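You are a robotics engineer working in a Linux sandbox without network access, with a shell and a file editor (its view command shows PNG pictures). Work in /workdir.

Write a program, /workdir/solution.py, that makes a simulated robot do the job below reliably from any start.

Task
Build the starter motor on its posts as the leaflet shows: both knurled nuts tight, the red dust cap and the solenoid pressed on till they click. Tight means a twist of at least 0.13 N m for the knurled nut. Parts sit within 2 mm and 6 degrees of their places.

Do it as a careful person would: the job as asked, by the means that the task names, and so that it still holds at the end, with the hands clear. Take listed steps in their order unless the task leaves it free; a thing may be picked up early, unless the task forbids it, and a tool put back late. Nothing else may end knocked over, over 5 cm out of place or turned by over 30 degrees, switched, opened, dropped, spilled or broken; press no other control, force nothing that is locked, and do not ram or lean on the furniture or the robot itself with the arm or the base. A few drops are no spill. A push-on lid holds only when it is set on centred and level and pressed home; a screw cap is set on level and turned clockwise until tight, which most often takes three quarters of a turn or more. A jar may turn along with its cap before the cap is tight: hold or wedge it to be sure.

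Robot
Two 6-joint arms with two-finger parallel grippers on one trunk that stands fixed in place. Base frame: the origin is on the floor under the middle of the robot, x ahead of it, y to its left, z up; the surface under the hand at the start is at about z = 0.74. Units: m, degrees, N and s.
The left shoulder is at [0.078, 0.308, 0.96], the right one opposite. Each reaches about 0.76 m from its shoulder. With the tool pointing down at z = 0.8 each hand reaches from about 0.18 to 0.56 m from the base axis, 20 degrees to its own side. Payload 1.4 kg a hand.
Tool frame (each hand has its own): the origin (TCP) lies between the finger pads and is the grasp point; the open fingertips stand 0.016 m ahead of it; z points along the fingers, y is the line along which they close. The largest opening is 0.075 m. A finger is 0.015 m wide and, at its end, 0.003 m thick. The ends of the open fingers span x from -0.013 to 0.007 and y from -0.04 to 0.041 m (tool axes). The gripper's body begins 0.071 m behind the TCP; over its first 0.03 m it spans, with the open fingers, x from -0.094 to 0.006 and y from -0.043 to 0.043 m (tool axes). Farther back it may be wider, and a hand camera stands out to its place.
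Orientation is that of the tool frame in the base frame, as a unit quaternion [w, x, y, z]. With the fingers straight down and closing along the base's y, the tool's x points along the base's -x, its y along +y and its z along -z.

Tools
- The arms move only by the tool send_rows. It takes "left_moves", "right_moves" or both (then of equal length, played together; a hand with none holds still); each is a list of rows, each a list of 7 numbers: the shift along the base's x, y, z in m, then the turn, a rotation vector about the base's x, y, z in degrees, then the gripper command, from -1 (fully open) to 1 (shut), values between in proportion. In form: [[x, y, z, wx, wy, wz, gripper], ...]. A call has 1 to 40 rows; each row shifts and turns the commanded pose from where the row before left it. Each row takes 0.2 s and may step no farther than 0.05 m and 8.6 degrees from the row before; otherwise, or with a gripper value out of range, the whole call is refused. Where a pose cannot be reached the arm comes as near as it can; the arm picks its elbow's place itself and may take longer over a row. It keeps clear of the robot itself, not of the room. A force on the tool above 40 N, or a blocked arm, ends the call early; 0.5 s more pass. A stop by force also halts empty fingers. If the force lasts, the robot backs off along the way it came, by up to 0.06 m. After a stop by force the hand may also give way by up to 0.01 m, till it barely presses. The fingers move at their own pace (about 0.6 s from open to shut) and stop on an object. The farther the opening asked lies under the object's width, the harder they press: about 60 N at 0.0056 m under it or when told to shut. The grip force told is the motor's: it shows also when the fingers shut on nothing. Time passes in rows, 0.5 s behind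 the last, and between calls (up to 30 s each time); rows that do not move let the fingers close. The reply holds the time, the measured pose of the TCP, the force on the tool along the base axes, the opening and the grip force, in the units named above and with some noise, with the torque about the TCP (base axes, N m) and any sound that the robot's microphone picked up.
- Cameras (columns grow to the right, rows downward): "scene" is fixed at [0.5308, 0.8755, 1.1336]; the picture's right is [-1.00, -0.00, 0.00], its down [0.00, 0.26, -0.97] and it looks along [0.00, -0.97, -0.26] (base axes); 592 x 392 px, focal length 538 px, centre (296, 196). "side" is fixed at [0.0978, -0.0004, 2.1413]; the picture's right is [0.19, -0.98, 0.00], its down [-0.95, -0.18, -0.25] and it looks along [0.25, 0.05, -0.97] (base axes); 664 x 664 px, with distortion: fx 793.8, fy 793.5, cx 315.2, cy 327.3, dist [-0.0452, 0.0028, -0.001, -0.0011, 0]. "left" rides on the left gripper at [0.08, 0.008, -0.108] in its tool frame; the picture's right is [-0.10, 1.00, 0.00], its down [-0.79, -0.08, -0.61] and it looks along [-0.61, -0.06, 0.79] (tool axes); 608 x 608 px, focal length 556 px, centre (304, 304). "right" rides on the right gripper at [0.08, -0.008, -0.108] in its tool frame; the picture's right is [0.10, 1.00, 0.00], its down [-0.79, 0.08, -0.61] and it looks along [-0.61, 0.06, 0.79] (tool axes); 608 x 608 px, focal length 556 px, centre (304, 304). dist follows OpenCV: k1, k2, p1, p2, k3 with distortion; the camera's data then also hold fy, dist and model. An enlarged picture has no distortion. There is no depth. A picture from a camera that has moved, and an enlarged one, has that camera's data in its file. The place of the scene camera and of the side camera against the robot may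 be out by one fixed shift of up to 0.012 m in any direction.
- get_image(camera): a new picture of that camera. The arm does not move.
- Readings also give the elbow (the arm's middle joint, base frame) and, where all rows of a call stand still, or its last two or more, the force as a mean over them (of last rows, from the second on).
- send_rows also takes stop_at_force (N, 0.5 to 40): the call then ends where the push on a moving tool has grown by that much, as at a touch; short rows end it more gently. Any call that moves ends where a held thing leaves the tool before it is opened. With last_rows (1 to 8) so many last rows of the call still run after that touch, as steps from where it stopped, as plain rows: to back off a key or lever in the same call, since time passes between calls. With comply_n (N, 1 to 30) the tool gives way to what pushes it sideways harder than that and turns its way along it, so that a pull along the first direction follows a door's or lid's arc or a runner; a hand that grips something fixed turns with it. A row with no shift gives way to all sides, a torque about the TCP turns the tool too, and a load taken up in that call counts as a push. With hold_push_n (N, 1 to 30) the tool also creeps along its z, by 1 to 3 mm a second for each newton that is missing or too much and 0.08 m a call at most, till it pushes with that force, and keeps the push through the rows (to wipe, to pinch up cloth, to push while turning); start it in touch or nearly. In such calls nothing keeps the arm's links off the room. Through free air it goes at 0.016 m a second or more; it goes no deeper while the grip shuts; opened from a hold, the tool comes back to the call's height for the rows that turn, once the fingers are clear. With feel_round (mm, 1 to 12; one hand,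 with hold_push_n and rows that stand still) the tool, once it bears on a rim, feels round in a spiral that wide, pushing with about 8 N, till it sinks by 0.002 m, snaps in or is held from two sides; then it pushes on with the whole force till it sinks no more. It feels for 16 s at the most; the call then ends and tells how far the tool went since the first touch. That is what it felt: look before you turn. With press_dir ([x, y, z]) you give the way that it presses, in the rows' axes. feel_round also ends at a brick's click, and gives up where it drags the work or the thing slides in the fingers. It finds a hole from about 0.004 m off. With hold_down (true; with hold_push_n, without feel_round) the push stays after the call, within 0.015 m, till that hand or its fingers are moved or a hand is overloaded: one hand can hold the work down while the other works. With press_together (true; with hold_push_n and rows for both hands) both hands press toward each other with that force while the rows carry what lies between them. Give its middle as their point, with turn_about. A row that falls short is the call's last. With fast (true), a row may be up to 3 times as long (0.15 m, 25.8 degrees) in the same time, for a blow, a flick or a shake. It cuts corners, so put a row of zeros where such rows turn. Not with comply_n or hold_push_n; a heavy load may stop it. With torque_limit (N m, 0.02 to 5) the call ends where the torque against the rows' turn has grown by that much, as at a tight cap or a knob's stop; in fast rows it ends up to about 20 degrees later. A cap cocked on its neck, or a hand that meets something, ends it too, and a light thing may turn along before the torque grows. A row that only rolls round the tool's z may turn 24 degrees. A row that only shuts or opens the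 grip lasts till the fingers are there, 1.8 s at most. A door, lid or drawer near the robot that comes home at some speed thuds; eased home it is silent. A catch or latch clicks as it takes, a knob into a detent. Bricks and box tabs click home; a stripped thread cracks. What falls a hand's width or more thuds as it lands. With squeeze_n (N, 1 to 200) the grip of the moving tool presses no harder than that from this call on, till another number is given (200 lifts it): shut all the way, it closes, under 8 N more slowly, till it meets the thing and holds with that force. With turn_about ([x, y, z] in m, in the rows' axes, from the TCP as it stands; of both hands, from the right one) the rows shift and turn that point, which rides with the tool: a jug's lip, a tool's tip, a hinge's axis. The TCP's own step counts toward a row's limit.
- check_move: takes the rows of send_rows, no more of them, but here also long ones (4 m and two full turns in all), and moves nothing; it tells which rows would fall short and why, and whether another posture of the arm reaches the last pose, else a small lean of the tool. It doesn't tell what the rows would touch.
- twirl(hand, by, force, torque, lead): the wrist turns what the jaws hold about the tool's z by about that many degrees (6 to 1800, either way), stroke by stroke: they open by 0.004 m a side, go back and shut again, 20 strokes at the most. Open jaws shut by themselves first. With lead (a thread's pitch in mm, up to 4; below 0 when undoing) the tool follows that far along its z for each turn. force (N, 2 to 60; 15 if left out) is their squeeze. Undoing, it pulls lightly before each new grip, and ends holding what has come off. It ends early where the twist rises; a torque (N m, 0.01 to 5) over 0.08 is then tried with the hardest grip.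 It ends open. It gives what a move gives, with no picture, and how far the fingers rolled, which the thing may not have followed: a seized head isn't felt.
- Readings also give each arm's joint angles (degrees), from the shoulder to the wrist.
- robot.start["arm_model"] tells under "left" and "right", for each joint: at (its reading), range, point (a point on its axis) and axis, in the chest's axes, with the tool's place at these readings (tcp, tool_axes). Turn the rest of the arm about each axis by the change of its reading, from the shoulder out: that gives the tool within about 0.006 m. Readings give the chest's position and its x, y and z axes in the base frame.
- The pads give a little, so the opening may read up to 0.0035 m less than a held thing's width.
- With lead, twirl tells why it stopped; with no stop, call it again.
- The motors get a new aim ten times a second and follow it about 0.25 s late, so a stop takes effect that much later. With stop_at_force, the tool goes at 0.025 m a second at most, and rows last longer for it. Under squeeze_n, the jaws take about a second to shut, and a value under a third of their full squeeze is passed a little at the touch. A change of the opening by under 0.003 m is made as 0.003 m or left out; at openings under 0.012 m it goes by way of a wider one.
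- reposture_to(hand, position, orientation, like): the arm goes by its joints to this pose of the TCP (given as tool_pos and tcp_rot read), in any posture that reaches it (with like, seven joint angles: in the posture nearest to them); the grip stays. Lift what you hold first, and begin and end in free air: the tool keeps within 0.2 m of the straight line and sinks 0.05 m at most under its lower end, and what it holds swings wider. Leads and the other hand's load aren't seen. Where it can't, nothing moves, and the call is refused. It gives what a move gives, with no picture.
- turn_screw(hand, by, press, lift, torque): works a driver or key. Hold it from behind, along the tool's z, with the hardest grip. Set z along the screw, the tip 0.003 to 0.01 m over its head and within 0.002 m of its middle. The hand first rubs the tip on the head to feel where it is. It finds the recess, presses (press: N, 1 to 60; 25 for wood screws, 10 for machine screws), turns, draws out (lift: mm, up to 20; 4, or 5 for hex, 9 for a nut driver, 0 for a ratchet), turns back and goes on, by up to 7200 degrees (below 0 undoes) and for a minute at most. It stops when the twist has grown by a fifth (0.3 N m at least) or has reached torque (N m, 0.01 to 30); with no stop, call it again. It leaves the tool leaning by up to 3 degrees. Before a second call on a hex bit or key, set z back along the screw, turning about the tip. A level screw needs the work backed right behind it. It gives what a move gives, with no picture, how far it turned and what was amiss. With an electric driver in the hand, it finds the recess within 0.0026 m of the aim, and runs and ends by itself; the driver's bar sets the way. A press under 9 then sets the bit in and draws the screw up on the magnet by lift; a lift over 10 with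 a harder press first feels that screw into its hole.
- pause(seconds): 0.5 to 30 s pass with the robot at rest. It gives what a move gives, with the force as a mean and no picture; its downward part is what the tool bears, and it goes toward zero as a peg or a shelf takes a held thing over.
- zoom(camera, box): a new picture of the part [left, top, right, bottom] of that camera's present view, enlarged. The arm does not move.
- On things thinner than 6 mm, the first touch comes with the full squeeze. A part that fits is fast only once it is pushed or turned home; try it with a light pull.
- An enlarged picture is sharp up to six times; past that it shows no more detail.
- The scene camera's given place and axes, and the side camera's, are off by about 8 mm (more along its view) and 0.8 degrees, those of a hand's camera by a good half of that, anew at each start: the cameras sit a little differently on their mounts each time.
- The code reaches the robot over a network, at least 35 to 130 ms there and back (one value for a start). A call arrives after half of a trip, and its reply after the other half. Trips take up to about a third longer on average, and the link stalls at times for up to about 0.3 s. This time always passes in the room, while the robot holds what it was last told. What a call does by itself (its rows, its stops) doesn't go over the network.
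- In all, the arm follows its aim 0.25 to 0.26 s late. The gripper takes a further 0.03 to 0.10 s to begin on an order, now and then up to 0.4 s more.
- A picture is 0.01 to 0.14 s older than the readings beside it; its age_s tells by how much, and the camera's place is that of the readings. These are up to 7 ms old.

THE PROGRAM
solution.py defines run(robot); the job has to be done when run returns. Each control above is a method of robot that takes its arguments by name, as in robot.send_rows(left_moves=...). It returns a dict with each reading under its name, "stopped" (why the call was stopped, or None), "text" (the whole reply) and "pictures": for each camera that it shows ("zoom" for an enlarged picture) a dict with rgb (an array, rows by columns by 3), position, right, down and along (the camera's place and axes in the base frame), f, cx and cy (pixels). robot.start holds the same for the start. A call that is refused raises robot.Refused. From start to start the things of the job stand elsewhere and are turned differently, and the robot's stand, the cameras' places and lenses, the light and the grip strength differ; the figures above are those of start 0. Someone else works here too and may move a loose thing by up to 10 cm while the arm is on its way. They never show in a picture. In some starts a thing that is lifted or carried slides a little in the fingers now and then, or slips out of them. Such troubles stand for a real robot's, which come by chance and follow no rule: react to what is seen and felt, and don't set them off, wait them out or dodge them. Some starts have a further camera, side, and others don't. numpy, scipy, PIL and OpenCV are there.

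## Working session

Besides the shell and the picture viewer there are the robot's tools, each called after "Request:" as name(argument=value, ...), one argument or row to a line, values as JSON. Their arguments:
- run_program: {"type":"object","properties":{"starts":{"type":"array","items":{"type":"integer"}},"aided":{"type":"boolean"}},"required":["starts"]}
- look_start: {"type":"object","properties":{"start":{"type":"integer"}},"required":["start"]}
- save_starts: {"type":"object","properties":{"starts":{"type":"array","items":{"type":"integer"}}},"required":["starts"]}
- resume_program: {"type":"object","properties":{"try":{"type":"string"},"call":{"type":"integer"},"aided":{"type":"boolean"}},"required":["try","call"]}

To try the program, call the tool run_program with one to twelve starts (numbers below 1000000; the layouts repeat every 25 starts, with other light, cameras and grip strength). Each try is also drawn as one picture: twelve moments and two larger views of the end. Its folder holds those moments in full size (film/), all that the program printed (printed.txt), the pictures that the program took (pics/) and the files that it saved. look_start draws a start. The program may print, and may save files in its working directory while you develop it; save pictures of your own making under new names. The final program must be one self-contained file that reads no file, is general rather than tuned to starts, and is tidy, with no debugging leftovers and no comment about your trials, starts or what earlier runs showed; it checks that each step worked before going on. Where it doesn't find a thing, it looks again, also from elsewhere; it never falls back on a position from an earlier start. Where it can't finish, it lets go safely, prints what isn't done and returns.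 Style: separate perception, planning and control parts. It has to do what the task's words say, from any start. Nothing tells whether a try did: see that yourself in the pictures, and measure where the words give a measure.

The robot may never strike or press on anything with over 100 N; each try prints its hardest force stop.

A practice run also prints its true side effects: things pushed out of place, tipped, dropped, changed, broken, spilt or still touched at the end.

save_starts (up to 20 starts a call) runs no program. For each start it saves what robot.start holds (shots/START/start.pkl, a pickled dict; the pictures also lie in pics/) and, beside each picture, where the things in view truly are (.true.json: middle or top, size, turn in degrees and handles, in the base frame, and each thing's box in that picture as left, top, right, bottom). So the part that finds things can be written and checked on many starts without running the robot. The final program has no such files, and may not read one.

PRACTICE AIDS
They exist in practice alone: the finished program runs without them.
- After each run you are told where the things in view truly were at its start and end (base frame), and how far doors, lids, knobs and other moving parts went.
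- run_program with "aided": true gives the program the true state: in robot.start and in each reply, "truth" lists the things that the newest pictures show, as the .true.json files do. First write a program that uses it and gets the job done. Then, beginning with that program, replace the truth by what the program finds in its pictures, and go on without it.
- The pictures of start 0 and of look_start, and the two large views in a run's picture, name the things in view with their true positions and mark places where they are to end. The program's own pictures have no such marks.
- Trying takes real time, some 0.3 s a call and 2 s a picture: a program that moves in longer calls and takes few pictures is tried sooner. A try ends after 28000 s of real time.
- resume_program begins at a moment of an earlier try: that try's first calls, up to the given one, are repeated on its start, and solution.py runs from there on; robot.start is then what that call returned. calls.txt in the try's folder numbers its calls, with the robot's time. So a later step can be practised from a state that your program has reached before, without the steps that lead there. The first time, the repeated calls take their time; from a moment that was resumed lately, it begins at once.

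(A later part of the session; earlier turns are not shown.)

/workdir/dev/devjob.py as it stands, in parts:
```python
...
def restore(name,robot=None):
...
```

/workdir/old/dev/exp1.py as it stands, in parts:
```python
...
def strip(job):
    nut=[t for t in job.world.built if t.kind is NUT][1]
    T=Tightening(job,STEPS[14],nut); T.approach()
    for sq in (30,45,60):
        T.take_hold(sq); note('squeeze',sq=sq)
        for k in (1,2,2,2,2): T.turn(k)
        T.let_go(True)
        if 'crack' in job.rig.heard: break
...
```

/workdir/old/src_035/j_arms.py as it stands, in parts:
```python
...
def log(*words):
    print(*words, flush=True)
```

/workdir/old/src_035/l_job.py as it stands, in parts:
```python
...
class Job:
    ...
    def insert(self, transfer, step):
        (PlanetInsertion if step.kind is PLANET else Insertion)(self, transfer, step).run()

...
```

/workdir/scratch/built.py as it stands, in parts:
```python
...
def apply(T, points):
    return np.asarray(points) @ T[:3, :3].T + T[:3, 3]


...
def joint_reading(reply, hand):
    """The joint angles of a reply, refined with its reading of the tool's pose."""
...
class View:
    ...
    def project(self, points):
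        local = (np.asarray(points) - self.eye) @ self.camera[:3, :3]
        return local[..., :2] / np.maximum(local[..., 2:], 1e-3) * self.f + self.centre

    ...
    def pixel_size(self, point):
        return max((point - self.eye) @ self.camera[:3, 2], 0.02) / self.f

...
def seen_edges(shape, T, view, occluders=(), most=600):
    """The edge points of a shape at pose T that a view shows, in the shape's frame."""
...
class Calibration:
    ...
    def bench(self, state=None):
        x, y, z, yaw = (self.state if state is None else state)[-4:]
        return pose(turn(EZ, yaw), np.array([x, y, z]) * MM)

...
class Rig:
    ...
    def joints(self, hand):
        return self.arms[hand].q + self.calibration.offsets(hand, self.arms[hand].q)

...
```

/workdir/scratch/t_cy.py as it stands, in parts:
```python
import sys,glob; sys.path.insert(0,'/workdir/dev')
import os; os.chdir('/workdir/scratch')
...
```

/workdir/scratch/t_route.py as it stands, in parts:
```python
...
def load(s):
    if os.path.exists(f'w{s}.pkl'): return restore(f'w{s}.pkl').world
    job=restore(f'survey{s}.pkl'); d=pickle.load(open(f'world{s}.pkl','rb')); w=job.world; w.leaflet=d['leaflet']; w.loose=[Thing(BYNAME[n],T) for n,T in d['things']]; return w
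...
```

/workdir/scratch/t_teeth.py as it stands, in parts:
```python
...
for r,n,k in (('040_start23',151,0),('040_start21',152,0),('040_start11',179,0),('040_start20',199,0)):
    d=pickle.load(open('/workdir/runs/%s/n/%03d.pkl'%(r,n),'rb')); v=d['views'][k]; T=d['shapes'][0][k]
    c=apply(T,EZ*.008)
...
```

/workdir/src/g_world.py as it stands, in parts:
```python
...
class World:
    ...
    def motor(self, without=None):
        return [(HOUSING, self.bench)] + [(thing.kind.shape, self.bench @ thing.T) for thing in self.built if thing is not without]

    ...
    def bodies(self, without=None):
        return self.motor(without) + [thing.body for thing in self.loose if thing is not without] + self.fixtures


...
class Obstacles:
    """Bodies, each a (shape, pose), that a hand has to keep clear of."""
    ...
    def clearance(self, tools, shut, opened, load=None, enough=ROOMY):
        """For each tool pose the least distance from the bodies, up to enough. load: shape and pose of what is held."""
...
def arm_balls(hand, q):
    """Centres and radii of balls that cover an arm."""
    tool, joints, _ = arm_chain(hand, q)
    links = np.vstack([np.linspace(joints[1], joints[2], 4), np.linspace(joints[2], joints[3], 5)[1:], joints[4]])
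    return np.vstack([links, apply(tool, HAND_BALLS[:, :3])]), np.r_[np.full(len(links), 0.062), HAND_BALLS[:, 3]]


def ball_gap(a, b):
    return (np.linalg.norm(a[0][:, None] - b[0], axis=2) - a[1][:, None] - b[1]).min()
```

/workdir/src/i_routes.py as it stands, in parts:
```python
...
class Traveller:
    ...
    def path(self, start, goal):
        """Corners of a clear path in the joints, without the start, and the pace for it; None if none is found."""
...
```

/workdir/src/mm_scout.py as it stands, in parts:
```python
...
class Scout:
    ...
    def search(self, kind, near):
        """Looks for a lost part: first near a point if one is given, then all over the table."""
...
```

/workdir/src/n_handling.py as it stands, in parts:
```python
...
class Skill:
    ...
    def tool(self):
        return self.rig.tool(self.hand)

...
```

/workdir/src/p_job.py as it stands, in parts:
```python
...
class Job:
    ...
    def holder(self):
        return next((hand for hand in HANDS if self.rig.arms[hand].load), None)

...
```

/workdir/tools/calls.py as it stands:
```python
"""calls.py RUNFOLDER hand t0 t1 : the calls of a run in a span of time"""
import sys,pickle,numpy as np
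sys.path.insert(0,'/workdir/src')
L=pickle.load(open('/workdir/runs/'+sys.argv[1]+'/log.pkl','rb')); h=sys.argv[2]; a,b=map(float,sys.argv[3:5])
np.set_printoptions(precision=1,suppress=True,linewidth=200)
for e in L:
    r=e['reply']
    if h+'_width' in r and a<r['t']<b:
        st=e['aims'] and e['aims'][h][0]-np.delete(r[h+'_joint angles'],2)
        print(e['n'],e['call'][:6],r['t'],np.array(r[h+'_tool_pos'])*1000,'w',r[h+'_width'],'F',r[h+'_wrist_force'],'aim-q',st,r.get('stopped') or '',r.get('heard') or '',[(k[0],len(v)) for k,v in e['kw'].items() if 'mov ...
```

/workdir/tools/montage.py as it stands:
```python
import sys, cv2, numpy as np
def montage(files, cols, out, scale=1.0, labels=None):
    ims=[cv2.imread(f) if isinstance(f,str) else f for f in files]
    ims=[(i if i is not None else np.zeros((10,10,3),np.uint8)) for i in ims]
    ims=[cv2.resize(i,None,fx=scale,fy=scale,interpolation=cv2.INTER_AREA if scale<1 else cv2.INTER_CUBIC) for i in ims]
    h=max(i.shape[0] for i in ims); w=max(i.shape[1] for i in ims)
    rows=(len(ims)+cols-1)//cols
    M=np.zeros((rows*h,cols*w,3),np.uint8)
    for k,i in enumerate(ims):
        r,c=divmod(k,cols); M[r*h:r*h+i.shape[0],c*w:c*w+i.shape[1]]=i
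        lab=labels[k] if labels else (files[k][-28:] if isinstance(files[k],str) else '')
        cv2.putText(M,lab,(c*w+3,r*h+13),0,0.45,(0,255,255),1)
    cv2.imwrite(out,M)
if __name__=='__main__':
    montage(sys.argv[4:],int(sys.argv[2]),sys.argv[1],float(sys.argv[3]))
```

View /workdir/scratch/v1.png

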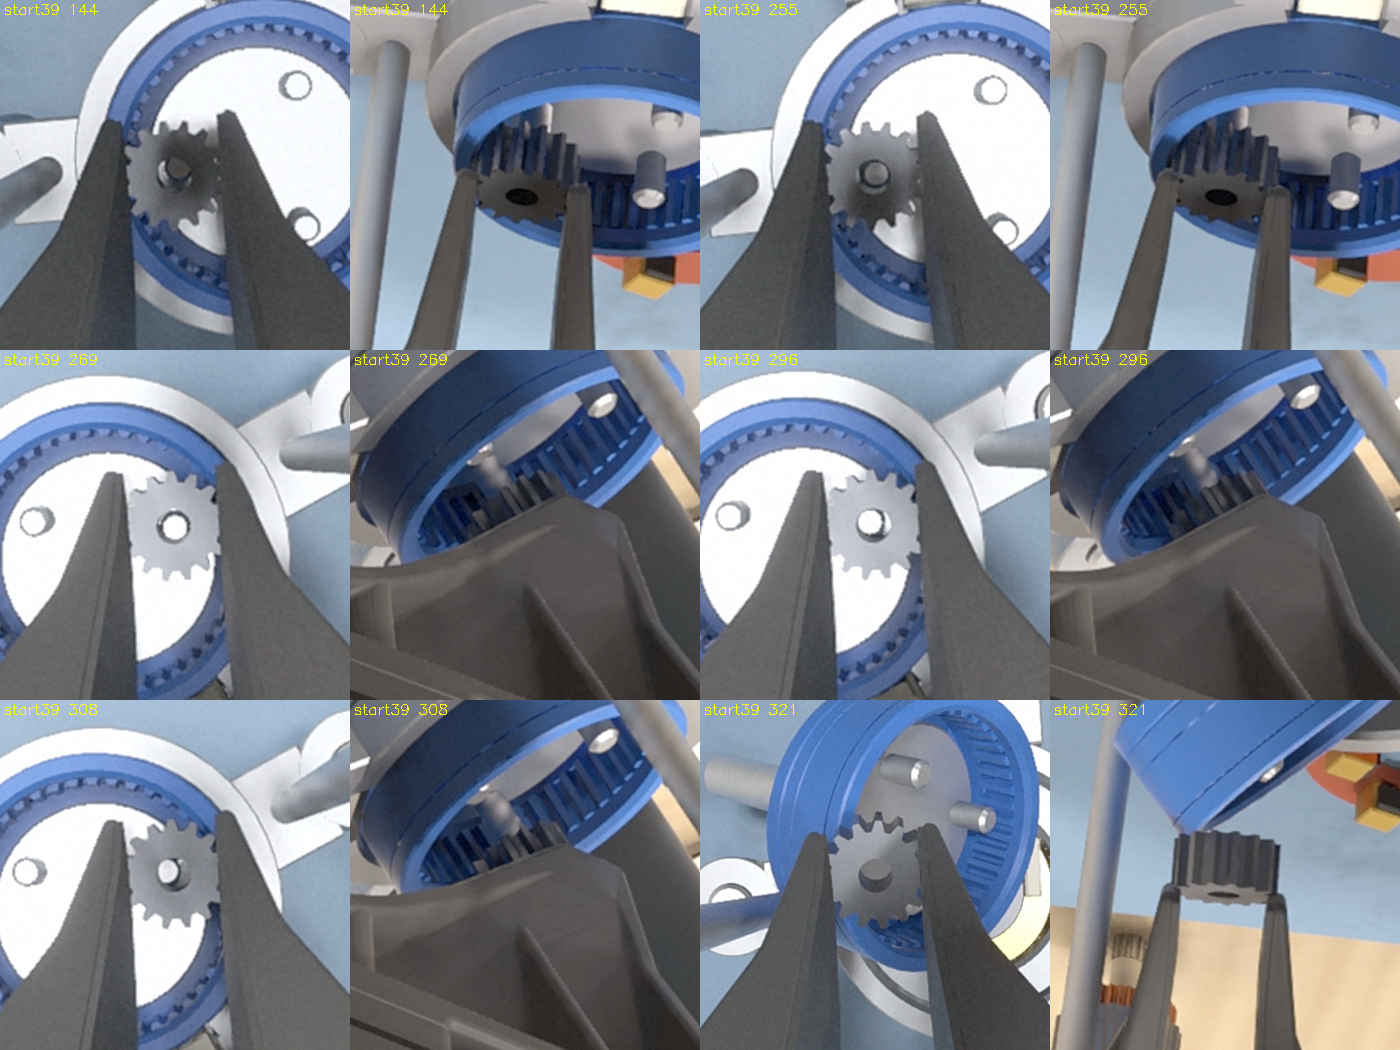

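```bash
cd /workdir && cat > scratch/t_fing.py <<'E'
"""t_fing.py RUN:N ... : finger model over the noted views"""
import sys; sys.path.insert(0,'/workdir/dev')
import os; os.chdir('/workdir/scratch')
from devjob import *
ims=[]; S=460
for a in sys.argv[1:]:
    r,n=a.split(':'); job=restore('/workdir/runs/%s/n/%03d.pkl'%(r,int(n))); d=job.saved
    hand=job.holder(); bodies=job.rig.bodies(hand)
    for i,v in enumerate(d['views']):
        p=d['shapes'][0][i][:3,3]+EZ*.008; u=v.project(p); h=20*MM/v.pixel_size(p); k=S/2/h
        im=cv2.warpAffine(v.rgb,np.array([[k,0,S/2-u[0]*k+.5*k-.5],[0,k,S/2-u[1]*k+.5*k-.5]]),(S,S),flags=cv2.INTER_CUBIC)
        im=(255*(im[:,:,::-1]/255.)**.6).astype(np.uint8).copy()
        v.hands=[]
        for sh,T in bodies[:2]+[(TOOTHED_PLANET if job.rig.arms[hand].load.kind is PLANET else bodies[3][0],d['shapes'][0][i])]:
            P=seen_edges(sh,T,v,[b for b in bodies[:2] if b[0] is not sh],most=3000)[0]
            for q in (v.project(apply(T,P))-u)*k+S/2: cv2.circle(im,(int(q[0]*16),int(q[1]*16)),14,(0,255,0) if sh in FINGERS.values() else (0,0,255),-1,cv2.LINE_AA,4)
        cv2.putText(im,'%s %s'%(r[-7:],n),(3,14),0,.5,(0,255,255)); ims.append(im)
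while len(ims)%4: ims.append(0*ims[0])
cv2.imwrite('v1.png',np.vstack([np.hstack(ims[i:i+4]) for i in range(0,len(ims),4)]))
E
python3 scratch/t_fing.py 041_start39:144 041_start39:269 041_start42:141 041_start42:115; grep -n "def fit_fingers" -A28 src/*.py | cut -c1-190; cat src/f_calibration.py | sed -n 1,132p
```

```text
src/f_calibration.py:120:def fit_fingers(view, width, reach):
src/f_calibration.py-121-    """Finds a hand's own fingers in a view whose camera pose is given in the tool frame."""
src/f_calibration.py-122-    shape = finger_pair(width)
src/f_calibration.py-123-    points, tangents, rough, contour = seen_edges(shape, np.eye(4), view, most=2000)
src/f_calibration.py-124-    keep = contour & (points[:, 2] > -45 * MM)
src/f_calibration.py-125-    edges = [e[keep] for e in (points, tangents, rough, contour)]
src/f_calibration.py-126-    starts = []
src/f_calibration.py-127-    for nearer in np.linspace(-reach, reach, 7) * MM:
src/f_calibration.py-128-        T = pose(p=unit(view.eye) * nearer)
src/f_calibration.py-129-        merit, shift = slide_search(shape, T, view, reach, edges=edges, grain=0.4)
src/f_calibration.py-130-        starts.append((merit, slid(T, view, shift, T[:3, 3])))
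src/f_calibration.py-131-    start = max(starts, key=lambda s: s[0])[1]
src/f_calibration.py-132-    return fit_pose(shape, start, [view], stiffness(12, 0.4), slack=1.5, pivot=view.eye, expected=np.eye(4), edges=edges)
from ee_colours import *
from b_kinematics import *

Posture = namedtuple("Posture", "hand q lash")
USUAL_PLAY = 0.13
ARM_SCATTER = np.diag([(0.55 * MM) ** 2] * 3 + [math.radians(0.14) ** 2] * 3)


def camera_pose(picture):
    axes = np.column_stack([picture["right"], picture["down"], picture["along"]])
    return pose(Rotation.from_matrix(axes).as_matrix(), picture["position"])


def view_of(picture, camera=None):
    return View(picture["rgb"], picture["f"], (picture["cx"], picture["cy"]),
                camera_pose(picture) if camera is None else camera)


class Calibration:
    """Where the hands, their cameras and the bench truly are, learnt from pictures by a Kalman filter.

    For each hand the state holds the joints' offsets (degrees), the play of the first joint (degrees), the error of the
    camera's mount and that of the arm's stand (mm, degrees); then come the bench's position (mm) and turn (degrees)."""

    SPREADS = [0.6, 0.5, 0.6, 2, 2, 2, 0.04] + [3, 3, 5.5, 0.3, 0.3, 0.3] + [9, 2.5, 2, 0.25, 0.4]

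    def __init__(self, start):
        self.given_mounts = {hand: inv(arm_chain(hand, joint_reading(start, hand), AS_READ)[0])
                             @ camera_pose(start["pictures"][hand]) for hand in HANDS}
        usual = [np.r_[0, 0, 0.4, np.zeros(13), 0.2 * SIDE[hand], -0.75] for hand in HANDS]
        self.covariance = np.diag(np.square(2 * self.SPREADS + [200, 200, 2, 10], dtype=float))
        self.adopt(np.r_[usual[0], usual[1], 400, 0, (TABLE_HEIGHT + BOARD_THICKNESS) / MM + 1, 0])

    def adopt(self, state):
        self.state = state
        ARM_STANDS.update({hand: self.stand(hand) for hand in HANDS})

    def share(self, hand):
        return np.arange(len(self.SPREADS)) + len(self.SPREADS) * HANDS.index(hand)

    def of_hand(self, hand, state=None):
        return (self.state if state is None else state)[self.share(hand)]

    def offsets(self, hand, q, lash=0.0, state=None):
        """By how much the true angles of the joints exceed their readings."""
        mine = self.of_hand(hand, state)
        return mine[:6] + sag(hand, q) - np.eye(6)[0] * lash * (USUAL_PLAY + mine[6])

    def mount(self, hand, state=None):
        mine = self.of_hand(hand, state)
        return self.given_mounts[hand] @ pose(rot(np.radians(mine[10:13])), mine[7:10] * MM)

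    def mount_spread(self, hand):
        return math.sqrt(self.covariance.diagonal()[self.share(hand)[7:10]].max())

    def stand(self, hand, state=None):
        mine = self.of_hand(hand, state)
        return nudged(AS_READ, np.r_[mine[13:16] * MM, np.radians(mine[16:]), 0], SHOULDER * [1, SIDE[hand], 1])

    def tool(self, posture, state=None):
        hand, q, lash = posture
        return arm_chain(hand, q + self.offsets(hand, q, lash, state), self.stand(hand, state))[0]

    def camera(self, posture, state=None):
        return self.tool(posture, state) @ self.mount(posture.hand, state)

    def bench(self, state=None):
        x, y, z, yaw = (self.state if state is None else state)[-4:]
        return pose(turn(EZ, yaw), np.array([x, y, z]) * MM)

    def guess_bench(self, T):
        self.state[[-4, -3, -1]] = *T[:2, 3] / MM, yaw_of(T[:3, 0])

    def slopes(self, error_of, state, hand):
        error, slopes = error_of(state), np.zeros((6, len(state)))
        for k in [*self.share(hand), -4, -3, -2, -1]:
            slopes[:, k] = (error_of(state + 0.01 * np.eye(len(state))[k]) - error) / 0.01
        return error, slopes

    def correct(self, error_of, noise, hand):
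        """Takes in one measurement unless it is far out. Tells whether it did."""
        state = self.state
        for _ in range(2):
            error, slopes = self.slopes(error_of, state, hand)
            error = error + slopes @ (self.state - state)
            weight = np.linalg.inv(slopes @ self.covariance @ slopes.T + noise)
            gain = self.covariance @ slopes.T @ weight
            state = self.state - gain @ error
        if error @ weight @ error > 60:
            return False
        self.adopt(state)
        self.covariance = self.covariance - gain @ slopes @ self.covariance
        return True

    def learn_bench(self, view, fit):
        """Learns from where a hand's camera saw the housing or the board."""
        seen = inv(view.camera) @ fit.T
        return self.correct(lambda state: motion_between(self.camera(view.posture, state) @ seen, self.bench(state), fit.point),
                            fit.covariance(fit.point) + ARM_SCATTER, view.posture.hand)

    def learn_mount(self, hand, camera, fit):
        """Learns from where a camera, taken to sit at a pose in the tool frame, saw its own fingers."""
        seen = inv(camera) @ fit.T
        return self.correct(lambda state: motion_between(self.mount(hand, state) @ seen, np.eye(4), fit.point),
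                            fit.covariance(fit.point), hand)

    def doubt(self, posture, point):
        """Covariance of where a hand's camera puts a point against the bench."""
        seen = inv(self.camera(posture)) @ self.bench()
        _, slopes = self.slopes(lambda state: motion_between(self.camera(posture, state) @ seen, self.bench(state), point),
                                self.state, posture.hand)
        return slopes @ self.covariance @ slopes.T + ARM_SCATTER


def finger_pair(width):
    """The ends of both fingers as one shape in the tool frame."""
    return Shape([solid.placed(pose(p=EY * side * width / 2)) for side in (-1, 1) for solid in FINGERS[side].solids[:4]])


def fit_fingers(view, width, reach):
    """Finds a hand's own fingers in a view whose camera pose is given in the tool frame."""
    shape = finger_pair(width)
    points, tangents, rough, contour = seen_edges(shape, np.eye(4), view, most=2000)
    keep = contour & (points[:, 2] > -45 * MM)
    edges = [e[keep] for e in (points, tangents, rough, contour)]
    starts = []
    for nearer in np.linspace(-reach, reach, 7) * MM:
        T = pose(p=unit(view.eye) * nearer)
        merit, shift = slide_search(shape, T, view, reach, edges=edges, grain=0.4)
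        starts.append((merit, slid(T, view, shift, T[:3, 3])))
    start = max(starts, key=lambda s: s[0])[1]
    return fit_pose(shape, start, [view], stiffness(12, 0.4), slack=1.5, pivot=view.eye, expected=np.eye(4), edges=edges)
```

View /workdir/scratch/v1.png

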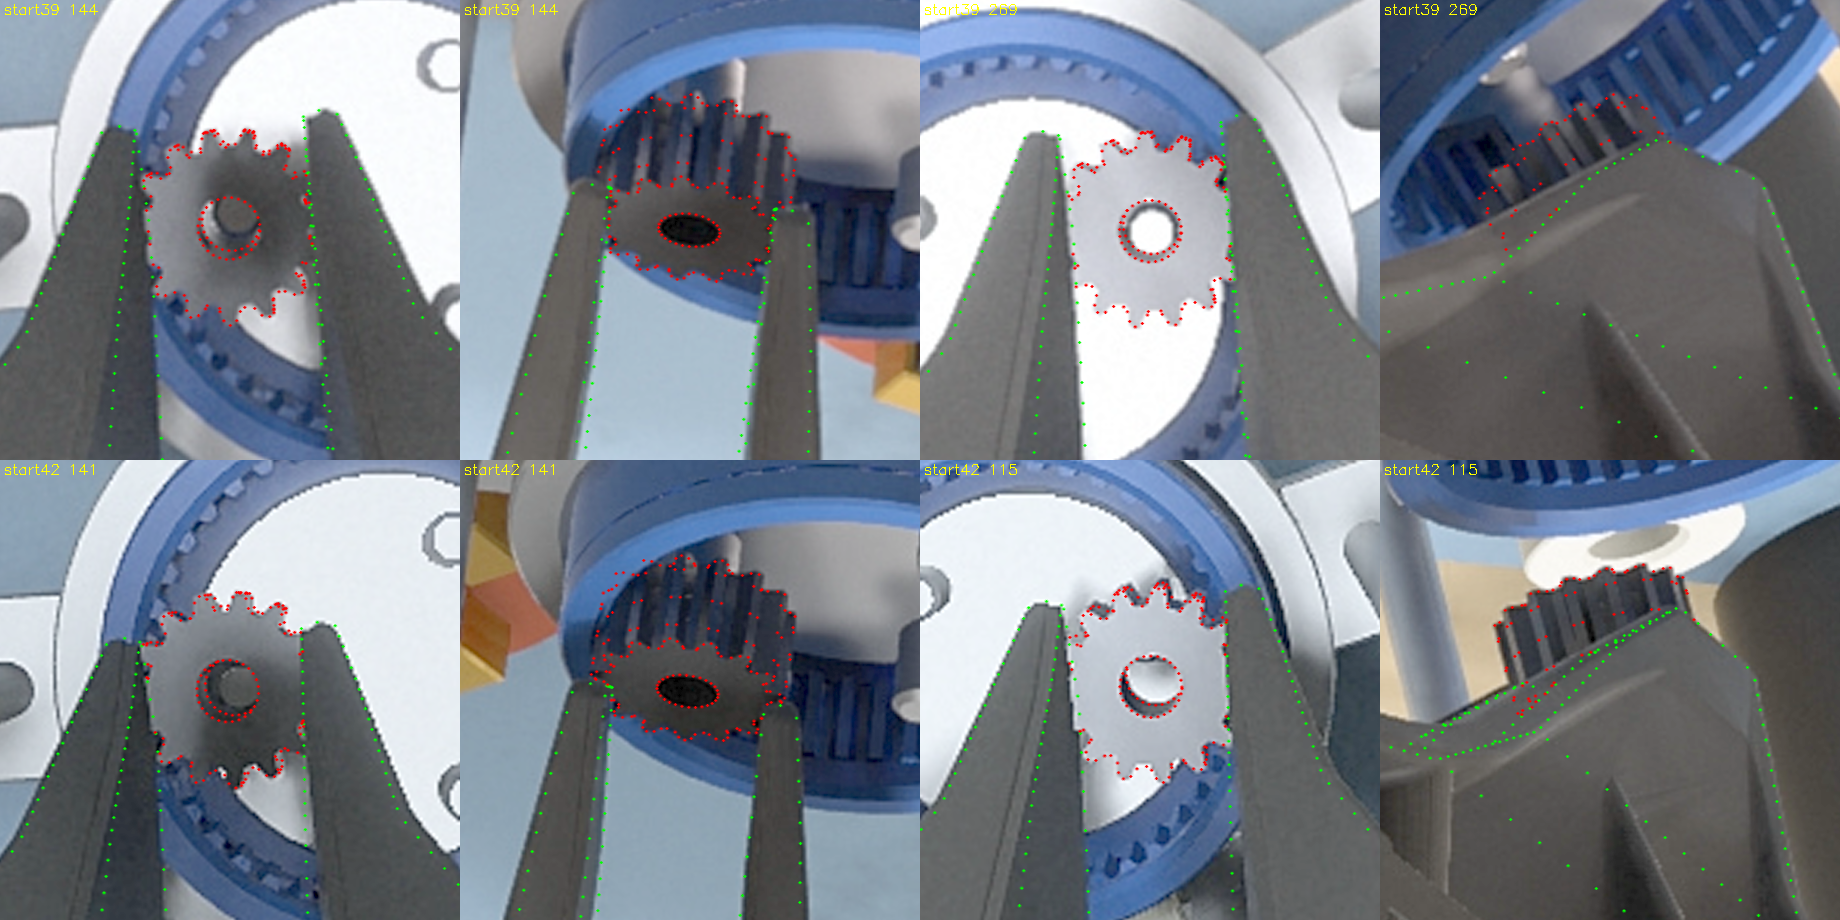

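```bash
cd /workdir && cat > scratch/t_pl.py <<'E'
import re,sys,glob
for f in sorted(glob.glob('/workdir/runs/%s_start*/notes.txt'%sys.argv[1])):
    out=[]; cur=None; strain=None
    for l in open(f):
        l=re.sub(r'\[ +','[',l)
        if ' == kind' in l:
            cur=None
            if 'planet gear' in l and 'direct True' in l: cur=['\n   '+l.split()[7][0]+l.split()[11]]; out.append(cur)
        if cur is None: continue
        if ' swing ' in l: strain=float(re.search(r'strain \[\S+ +(\S+)',l).group(1))
        if ' shut ' in l: cur.append('shutdz %s'%re.search(r'miss \[\S+ +\S+ +(\S+)',l).group(1))
        if 'touch before' in l: cur.append('e%.1f'%float(l.split('error')[1].split()[0]))
        if 'caught?' in l:
            x,y,h=map(float,re.search(r'foot \[(.*?)\]',l).group(1).split()); last=float(l.split('last')[1])
            if len(cur)<12: cur.append('[h%.1f +%.1f r%.1f s%.1f]'%(h,h-last,(x*x+y*y)**.5,strain))
            else: cur[-1]+='.'
        if 'TROUBLE' in l: cur.append('T:'+l.split('trouble')[1].strip()[-18:])
        if ' after ' in l: cur.append('AFTER')
    print(f.split('/')[3],' '.join(' '.join(c) for c in out if len(c)>2 or 'otherwise' not in c[-1] and 'planned' not in c[-1] and 'where it' not in c[-1]))
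E
python3 scratch/t_pl.py 041
```

```text
041_start112 
   l-30.0 e-0.2 shutdz -0.26 [h69.6 +1.7 r0.3 s0.5] [h69.8 +2.0 r0.8 s0.6] [h69.9 +2.1 r0.7 s0.5] [h69.8 +1.9 r1.0 s0.6] [h69.7 +1.8 r0.6 s0.6] [h69.6 +1.7 r0.3 s0.5] [h69.7 +1.6 r0.9 s0.5] [h69.7 +1.7 r0.5 s0.5] [h69.8 +1.8 r0.5 s0.6].... AFTER 
   l-15.0 e-1.1 shutdz 0.91 [h69.7 +0.8 r0.1 s0.5] [h68.2 +-0.7 r0.3 s0.5] [h69.3 +0.4 r0.5 s0.5] AFTER AFTER 
   l-15.0 e-1.2 shutdz -0.44 [h67.3 +-0.2 r0.2 s0.5] AFTER
041_start31 
   l-25.0 e-1.4 shutdz -0. [h69.4 +1.8 r0.8 s0.5] AFTER 
   l-15.0 e-1.8 shutdz 0.82 [h69.6 +0.3 r0.5 s0.2] [h69.5 +0.2 r0.4 s0.3] AFTER 
   r-25.0 e0.1 shutdz 0.5 [h67.9 +0.4 r0.3 s0.3] AFTER
041_start33 
   l-30.0 e0.1 shutdz -1.64 T:ed the planet gear 
   r-30.0 e-0.7 shutdz 0.51 [h70.2 +1.3 r0.8 s0.5] [h70.3 +1.5 r0.3 s0.5] [h70.3 +1.5 r1.0 s0.4] [h70.2 +1.4 r0.2 s0.5] [h70.1 +1.2 r0.2 s0.6] [h70.2 +1.4 r0.6 s0.5] [h70.1 +1.3 r0.5 s0.5] [h70.1 +1.3 r0.7 s0.6] [h69.7 +0.9 r1.2 s0.5].. T: not catch its pin 
   l-30.0 e-0.1 shutdz 0.07 [h69.6 +0.9 r0.4 s0.6] [h69.0 +0.2 r0.8 s0.4] AFTER 
   l-20.0 e-0.9 shutdz 0.19 [h68.6 +0.7 r0.2 s0.2] AFTER 
   r-25.0 e-1.0 e-1.0 shutdz 0.27 [h69.7 +1.1 r1.5 s0.5] [h69.8 +1.2 r0.2 s0.5] [h70.5 +2.0 r0.5 s0.6] [h70.1 +1.7 r0.5 s0.5] [h70.1 +1.6 r0.6 s0.5] [h71.0 +2.6 r0.4 s0.5] T: not catch its pin 
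   r-25.0 [h69.5 +1.1 r0.9 s0.5] AFTER
041_start36 
   r-30.0 e0.5 shutdz -0.02 [h68.5 +1.0 r0.6 s0.4] AFTER 
   l-20.0 e-0.8 shutdz -0.47 [h66.4 +-1.2 r0.3 s0.1] AFTER 
   r-15.0 e-0.8 shutdz -0.25 [h69.5 +2.0 r0.6 s0.6] AFTER
041_start38 
   l-25.0 e-0.7 shutdz -0.08 [h69.2 +1.5 r0.4 s0.5] AFTER 
   l-15.0 e-2.1 shutdz 0.35 T:o deep in the hand 
   l-15.0 e-2.0 shutdz -0.31 [h68.5 +0.5 r0.5 s0.1] AFTER 
   l-15.0 e-1.5 shutdz -0.2 [h67.4 +-0.5 r0.7 s0.0] AFTER
041_start39 
   l-25.0 e-0.2 shutdz 1.96 T:o deep in the hand 
   l-30.0 e-0.6 shutdz 1.6 [h70.4 +1.5 r0.7 s0.5] [h70.4 +1.5 r0.5 s0.5] [h70.3 +1.4 r0.6 s0.5] [h70.5 +1.6 r0.6 s0.5] [h70.2 +1.2 r0.5 s0.6] [h70.4 +1.5 r1.2 s0.5] [h70.5 +1.6 r0.4 s0.6] [h70.5 +1.5 r0.6 s0.5] [h70.2 +1.4 r0.8 s0.6]. T: not catch its pin 
   l-30.0 [h70.2 +1.9 r0.6 s0.5] T: not catch its pin 
   l-30.0 e-0.7 shutdz -0.33 T: has met something 
   l-30.0 T:o deep in the hand
041_start41 
   l-25.0 e-0.9 shutdz -0.59 [h68.9 +1.2 r0.2 s0.5] AFTER 
   l-20.0 e-1.5 e-1.7 shutdz 0.32 [h69.9 +1.0 r0.7 s0.6] [h69.9 +1.1 r0.7 s0.5] [h69.3 +0.5 r0.4 s0.5] AFTER 
   r-25.0 e-0.7 shutdz 0.14 [h69.0 +1.5 r0.1 s0.5] AFTER
041_start42 
   l-25.0 e-1.4 shutdz 1.74 T:o deep in the hand 
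   l-30.0 e-1.1 shutdz -0.34 [h69.4 +1.6 r0.7 s0.5] AFTER 
   l-30.0 e-0.8 e-0.9 shutdz -3.2 T:ed the planet gear
041_start43 
041_start44 
   l-30.0 e-0.1 shutdz 0.64 [h70.1 +1.0 r0.4 s0.2] [h70.1 +1.1 r0.6 s0.4] [h70.2 +1.2 r0.6 s0.5] [h70.3 +1.3 r0.4 s0.1] [h70.4 +1.3 r1.0 s0.5] [h70.8 +1.8 r1.1 s0.6] T: not catch its pin 
   l-30.0 [h70.4 +1.3 r1.5 s0.6] [h70.4 +1.4 r0.8 s0.5] [h70.3 +1.3 r0.4 s0.4] [h70.4 +1.4 r0.6 s0.3] [h70.3 +1.4 r0.1 s0.5] [h70.4 +1.5 r0.7 s0.5] [h70.5 +1.5 r0.7 s0.5] [h70.3 +1.4 r0.4 s0.5] [h70.5 +1.6 r0.5 s0.5] [h70.4 +1.5 r0.9 s0.5] [h70.5 +1.6 r0.9 s0.5]... T: not catch its pin 
   l-30.0 e-0.4 shutdz 0.35 [h70.0 +1.0 r0.8 s0.5] [h70.0 +0.9 r0.5 s0.5] [h70.1 +1.2 r0.9 s0.1] [h69.8 +0.9 r0.6 s0.4] [h69.5 +0.5 r0.5 s0.6] AFTER 
   l-15.0 e-0.7 shutdz -0.58 [h68.1 +0.6 r0.7 s0.3] AFTER 
   l-15.0 e-1.2 shutdz 0.01 [h68.0 +-0.3 r0.2 s-0.0] AFTER
041_start47 
041_start48 
   l-25.0 e-1.2 shutdz -0.85 [h70.1 +2.6 r0.5 s0.5] [h66.9 +-0.6 r0.8 s0.2] AFTER 
   l-15.0 e-1.4 shutdz 0.55 [h68.5 +-0.2 r0.3 s0.1] AFTER 
   r-25.0 e-0.9 shutdz 0.21 [h68.7 +0.5 r0.6 s0.2] AFTER
```

```bash
cd /workdir && cat src/i_routes.py | sed -n 130,272p; python3 tools/calls.py 041_start39 right 640 760 | awk '!/\(.l., [0-9]+\)\]$/' | cut -c1-170;  ls runs/041_start39/film
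```

```text
            tool = transfer.source.tools(transfer.take.index)
            move = way_down(Site(Setting(world, rival), rival.T), gripper_bodies(tool, FULL_OPENING) + [(CAMERA_BODY, tool)])
            if move:
                return move
            rest.loose.append(rival)
    return None


def joint_steps(hand, a, b, reach, degrees):
    """Joint angles from a (left out) to b, in steps that move the tool by no more than reach and degrees."""
    count = 1
    while True:
        joints = np.linspace(a, b, count + 1)
        tools = [arm_chain(hand, q)[0] for q in joints]
        worst = max(max(d / reach, angle / degrees) for d, angle in map(gap, tools, tools[1:]))
        if worst <= 1:
            return joints[1:], tools[1:]
        count = max(count + 1, int(count * worst))


class Traveller:
    """An arm as the path planner sees it: its opening, what it holds, and the balls that cover the other arm."""

    def __init__(self, world, hand, width, load, other):
        self.world, self.hand, self.width, self.load, self.other = world, hand, width, load, other
        self.obstacles = Obstacles(world.bodies() + [(MOUNT, np.eye(4))])

    def room(self, tools):
        room = np.minimum(self.obstacles.clearance(tools, self.width, self.width, self.load, PATH_MARGIN),
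                          ground_clearance(self.world, tools, self.width))
        room = np.minimum(room, trunk_gap(self.hand, tools) + 10 * MM)
        if self.load:
            points = transformed(tools @ self.load[1], self.load[0].skin[::15])
            room = np.minimum(room, (points[..., 2] - self.world.ground(points, 10 * MM)).min(1))
        return room

    def arm_gap(self, q):
        balls = arm_balls(self.hand, q)
        if self.load:
            middle = apply(arm_chain(self.hand, q)[0] @ self.load[1], self.load[0].middle)
            balls = np.vstack([balls[0], middle]), np.r_[balls[1], self.load[0].radius]
        return ball_gap(balls, self.other)

    def margin_of(self, corners):
        """The share of the wanted distance that a path keeps; less is wanted toward ends that are tight themselves."""
        steps = [joint_steps(self.hand, a, b, 0.018, 6) for a, b in zip(corners, corners[1:])]
        joints = np.vstack([corners[:1]] + [joints for joints, _ in steps])
        tools = np.array([arm_chain(self.hand, corners[0])[0]] + [tool for _, tools in steps for tool in tools])
        way = np.r_[0, np.cumsum(np.linalg.norm(np.diff(tools[:, :3, 3], axis=0), axis=1))]

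        def kept(values, margin):
            eased = np.minimum(values[0] + 0.15 * way, values[-1] + 0.15 * (way[-1] - way)) - 3 * MM
            return np.where(values < eased, values / margin, 1).min()

        share = kept(self.room(tools), PATH_MARGIN)
        return min(share, kept(np.array([self.arm_gap(q) for q in joints]), ARM_MARGIN)) if share > 0.3 else share

    def lifted(self, q, by):
        """The joints with the hand higher up: straight up where the arm reaches, else swung up from the shoulder."""
        above, margin = solve_joints(self.hand, raised(arm_chain(self.hand, q)[0], EZ * by))
        return above[0] if margin[0] > 4 else np.maximum(q - np.eye(6)[1] * by / (7 * MM), JOINT_LOW + 4)

    def path(self, start, goal):
        """Corners of a clear path in the joints, without the start, and the pace for it; None if none is found."""
        heights = (0, 0.04, 0.08, 0.13, 0.19, 0.26)
        options = []
        for up, down, swing in itertools.product(heights, heights, (0, 15, 35)):
            corners = [start] + [self.lifted(start, up)] * (up > 0) + [self.lifted(goal, down)] * (down > 0) + [goal]
            if swing:
                k = 1 + (up > 0)
                middle = (corners[k - 1] + corners[k]) / 2 + np.array([0, -1, 0.4, 0, 0, 0]) * swing
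                corners.insert(k, np.clip(middle, JOINT_LOW + 4, JOINT_HIGH - 4))
            options.append(np.array(corners))
        options.sort(key=lambda corners: np.abs(np.diff(corners, axis=0) * [1, 1.3, 1, 0.7, 0.7, 0.7]).max(1).sum())
        best, most = None, 0.35
        for corners in options:
            share = self.margin_of(corners)
            if share > 0.99:
                return corners[1:], 1.0
            if share > most + 0.05:
                best, most = (corners[1:], 0.5), share
        return best


def stroke_options(obstacles, axis, hand, tilt):
    """Tool poses all round a nut's axis, counterclockwise and twice over, and their costs for a hand."""
    R = leaning_tool(0, tilt)
    tool = pose(R, -R @ [-1.5, 0, 12] * MM)
    tool = raised(tool, EZ * (NUT_GRIP_LOW - apply(tool, gripper_points(np.array([18 * MM]))[0])[:, 2].min()))
    tools = raised(spins(np.arange(0, 720, STROKE_STEP)) @ tool, axis)
    costs = reach_cost(hand, tools)
    usable = costs < 2.5
    usable[usable] = obstacles.clearance(tools[usable], 18 * MM, NUT_OPENING, enough=3 * MM) > 1.5 * MM
    usable[1:] &= np.abs(np.diff(solve_joints(hand, tools)[0], axis=0)).max(1) < 4 * STROKE_STEP
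    return tools, np.where(usable, costs, np.inf)


def best_stroke(world, axis, nut):
    """The hand and the clockwise tool poses of the best stroke round a nut's axis, and the pose to come in at."""
    options, obstacles = [], Obstacles(world.bodies(without=nut))
    for hand, tilt in itertools.product(HANDS, (0, 10, 20, 30, 40)):
        tools, costs = stroke_options(obstacles, axis, hand, tilt)
        headroom = np.minimum(solve_joints(hand, raised(tools, EZ * NUT_HEADROOM))[1], 15)
        for first in np.flatnonzero(np.isfinite(costs[:len(costs) // 2])):
            count = np.r_[np.isfinite(costs[first:first + 220 // STROKE_STEP + 1]), False].argmin()
            rows = np.arange(first, first + count)[::-1]
            if count * STROKE_STEP > 40 and headroom[rows].max() > 5:
                options.append((count * STROKE_STEP - 1.2 * tilt - 30 * costs[rows].mean(), hand, tools[rows], headroom[rows].argmax()))
    return max(options, key=lambda option: option[0])[1:] if options else None


def looking_tools(mount, distances):
    """Tool poses that put the origin in the free part of the hand camera's picture, and the lines of sight."""
    sight = mount[:3, :3] @ unit([0, -0.22, 1])
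    tools, lines = [], []
    for elevation, azimuth in itertools.product((20, 30, 40, 50, 60, 70, 80), range(-180, 180, 15)):
        line = heading(azimuth) * math.cos(math.radians(elevation)) - EZ * math.sin(math.radians(elevation))
        R = frame_from(line, -heading(azimuth)) @ frame_from(sight, EX).T
        for roll, distance in itertools.product(range(-100, 101, 20), distances):
            rolled = turn(line, roll) @ R
            tools.append(pose(rolled, -line * distance - rolled @ mount[:3, 3]))
            lines.append(line * distance)
    return np.array(tools), np.array(lines)


def best_viewpoint(traveller, choices, points, occluders, preference, start):
    """Joints from which a hand's camera sees some points well. preference gives a cost to each line of sight."""
    tools, lines = choices
    target = points.mean(0)
    tools = raised(tools, target)
    joints = solve_joints(traveller.hand, tools)[0]
    costs = reach_cost(traveller.hand, tools) + preference(lines) + np.abs(joints - start).max(1) / 250
    best, best_cost = None, np.inf
    order = np.argsort(costs)[:np.isfinite(costs).sum()]
    for batch in np.array_split(order, len(order) // 40 + 1):
        if not len(batch) or costs[batch[0]] > best_cost:
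            break
        for k in batch[traveller.room(tools[batch]) >= PATH_MARGIN]:
            if costs[k] < best_cost and traveller.arm_gap(joints[k]) > ARM_MARGIN + 10 * MM:
                cost = costs[k] + 3 * hidden(target - lines[k], points, occluders).mean()
                if cost < best_cost:
                    best, best_cost = joints[k], cost
    return best
426 send_r 647.7 [224.1 -42.8 950.8] w 0.0748 F [0.5, -0.6, 0.8] aim-q [-0.3 -0.4  1.3 -1.1 -0.1 -0.2]   [('r', 12)]
00_0s.png
01_30s.png
02_62s.png
03_126s.png
04_173s.png
05_224s.png
06_283s.png
07_354s.png
08_448s.png
09_614s.png
10_756s.png
11_917s.png
```

```bash
cd /workdir && python3 - <<'E'
import sys,pickle,numpy as np
for p in('src','dev','tools'): sys.path.insert(0,'/workdir/'+p)
import os; os.chdir('/workdir/scratch')
from devjob import *
job=restore('/workdir/runs/041_start39/n/308.pkl')
L=pickle.load(open('/workdir/runs/041_start39/log.pkl','rb'))
w=job.world
print('bench',w.bench[:3,3], 'right tool',job.rig.tool('right')[:3,3],job.rig.joints('right'))
E={e['n']:e for e in L}
q0=joint_reading(E[502]['reply'],'left'); q1=joint_reading(E[503]['reply'],'left'); print(q0,q1,E[503]['aims']['left'][0])
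rows=np.array(E[503]['kw']['left_moves']); print((np.cumsum(rows[:,:3],0)*1000+np.array(E[502]['reply']['left_tool_pos'])*1000).round())
print(np.linalg.norm(rows[:,3:6],axis=1))
for n in(502,503,504):
    q=joint_reading(E[n]['reply'],'left'); T=job.calibration.tool(Posture('left',q,0))
    print(n,T[:3,3],T[:3,2],T[:3,0],[round(float(Obstacles([b]).clearance(T[None],.014,.014,enough=.1)[0])*1000) for b in w.motor()],ball_gap(arm_balls('left',q),arm_balls('right',job.rig.joints('right'))))
print(E[503]['reply']['text'][-900:])
im=cv2.imread('/workdir/runs/041_start39/film/10_756s.png'); print(im.shape); cv2.imwrite('v1.png',cv2.resize(im,None,fx=2,fy=2,interpolation=cv2.INTER_CUBIC))
E
```

```text
bench [0.43 0.1  0.75] right tool [ 0.22 -0.04  0.95] [ 52.76 -27.61 146.46  13.    93.    52.31]
[ 44.19  47.7   58.41  86.5  122.51 -67.79] [ 26.94  33.13 111.54  47.41 120.99 -56.08] [ 28.11  37.04 114.05  48.57 120.67 -56.16]
[[439. 104. 962.]
 [439. 104. 981.]
 [434. 127. 976.]
 [427. 150. 970.]
 [418. 172. 965.]
 [407. 195. 959.]
 [394. 217. 953.]
 [379. 238. 946.]
 [363. 259. 940.]
 [344. 279. 933.]
 [348. 276. 905.]
 [350. 275. 877.]
 [349. 275. 850.]
 [346. 277. 823.]
 [341. 279. 797.]
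 [341. 279. 797.]
 [341. 279. 797.]]
[2.79 2.79 3.37 3.38 3.39 3.39 3.4  3.41 3.41 3.41 0.28 0.28 0.28 0.28 0.28 0.   0.  ]
502 [0.44 0.1  0.94] [ 0.25  0.51 -0.82] [0.32 0.76 0.57] [16, 100, 100, 89, 92] 0.041762652033690666
503 [0.37 0.27 0.83] [ 0.08  0.54 -0.84] [-0.12  0.84  0.53] [19, 47, 49, 24, 32] 0.11349944969055686
504 [0.36 0.28 0.78] [ 0.01  0.57 -0.82] [-0.08  0.82  0.56] [9, 35, 42, 23, 30] 0.1181896804659247
2
left_tool_pos: [0.371, 0.273, 0.8276]
left_tcp_rot: [-0.165, 0.656, 0.699, 0.232]
left_wrist_force: [1.2, 2.6, 9.1]
left_mean force: [0.63, 3.09, 8.67]
left_torque: [-0.08, -0.13, 0.02]
left_width: 0.0137
left_grasp_force: 23.4
left_joint angles: [26.9, 33.1, 0.0, 111.5, 47.4, 121.0, -56.1]
left_elbow: [0.206, 0.2262, 1.1809]
right_tool_pos: [0.2233, -0.0435, 0.9482]
right_tcp_rot: [0.261, 0.025, 0.915, 0.307]
right_wrist_force: [-0.4, -0.1, 1.0]
right_mean force: [-0.05, -0.46, 0.43]
right_torque: [-0.01, 0.03, 0.01]
right_width: 0.0748
right_grasp_force: 0.1
right_joint angles: [52.7, -27.6, 0.0, 145.8, 14.3, 93.4, 54.3]
right_elbow: [-0.0021, -0.3811, 1.194]
left joints allow a turn about the tool's z of: [60.0, -180.0]
the left forearm leant on something, up to 21 N
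chest position: [-0.0002, 0.0001, 0.96]
chest axes: [[1.0, 0.0, 0.0002], [0.0, 1.0, -0.0001], [-0.0002, 0.0001, 1.0]]
(400, 640, 3)
```

```bash
cd /workdir && cat > scratch/t_lines.py <<'E'
import sys,pickle,glob,re,collections
sys.path.insert(0,'/workdir/src')
C=collections.Counter()
for f in sorted(glob.glob('/workdir/runs/0[34]*/log.pkl')):
    if f.split('/')[3][:3] not in sys.argv[1:]: continue
    try: L=pickle.load(open(f,'rb'))
    except Exception as e: print(f,e); continue
    for e in L:
        for l in e['reply'].get('text','').split('\n'):
            if re.match(r'(t|(left|right)_[a-z_ ]+|chest \w+|heard): ',l) or 'joints allow' in l or not l.strip(): continue
            k=re.sub(r'-?[\d.]+','#',l)[:110]; C[k]+=1
            if 'leant' in l or 'touch' in l or 'struck' in l: print(f.split('/')[3],e['n'],e['reply']['t'],l)
for k,n in C.most_common(30): print(n,k)
E
python3 scratch/t_lines.py 036 040 041
```

```text
040_start19 422 734.0 the right forearm leant on something, up to 38 N
040_start19 423 740.3 the right forearm leant on something, up to 4 N
040_start19 440 781.8 the right forearm leant on something, up to 42 N
040_start19 441 787.4 the right forearm leant on something, up to 5 N
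040_start19 452 805.9 the right forearm leant on something, up to 16 N
040_start20 944 1530.2 the right forearm leant on something, up to 5 N
040_start20 945 1531.4 the right forearm leant on something, up to 4 N
040_start20 946 1532.4 the right forearm leant on something, up to 5 N
040_start20 947 1533.4 the right forearm leant on something, up to 6 N
040_start20 948 1534.4 the right forearm leant on something, up to 5 N
040_start20 949 1535.4 the right forearm leant on something, up to 4 N
040_start21 977 1647.7 the right forearm leant on something, up to 5 N
040_start21 978 1648.9 the right forearm leant on something, up to 5 N
040_start21 985 1657.4 the right forearm leant on something, up to 4 N
040_start21 986 1658.4 the right forearm leant on something, up to 5 N
040_start22 31 56.6 the right forearm leant on something, up to 18 N
041_start36 245 426.9 the left forearm leant on something, up to 22 N
041_start39 503 718.2 the left forearm leant on something, up to 21 N
041_start39 504 720.2 the left forearm leant on something, up to 14 N
041_start39 505 721.5 the left forearm leant on something, up to 8 N
041_start39 506 722.6 the left forearm leant on something, up to 6 N
041_start39 507 724.8 the left forearm leant on something, up to 6 N
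041_start39 508 736.7 the left forearm leant on something, up to 7 N
041_start41 979 1655.9 the right forearm leant on something, up to 10 N
041_start41 980 1656.9 the right forearm leant on something, up to 5 N
041_start41 981 1658.3 the right forearm leant on something, up to 20 N
041_start41 982 1659.5 the right forearm leant on something, up to 23 N
041_start41 984 1661.1 the right forearm leant on something, up to 23 N
041_start41 985 1663.6 the right forearm leant on something, up to 22 N
041_start44 1338 1912.3 the right forearm leant on something, up to 18 N
2814 taken
2411 # times; it has an f, cx and cy of its own
112 stops so far: #
36 stops so far: #, the hardest at # N
30 hardest press of base, trunk or arm so far: # N
23 the right forearm leant on something, up to # N
8 right hand out of reach, approached as far as the arm can: row # (row #: the arm would meet the robot's body; 
7 stopped in row # (left hand): the held thing left the tool; the commanded pose is now the measured one
7 the left forearm leant on something, up to # N
4 stopped in row # (right hand): the arm was blocked (forearm on something outside); the commanded pose is now t
3 stopped in row # (right hand): the held thing left the tool; the commanded pose is now the measured one
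2 stopped in row # (right hand): the force on the tool passed its limit at # N (the readings are from after the 
2 stopped in row # (right hand): the arm was blocked; the commanded pose is now the measured one
1 left hand out of reach, approached as far as the arm can: row # (row #: the arm can't take that pose from this
1 left hand out of reach, approached as far as the arm can: row # (row #: the arm would meet the robot's body; s
```

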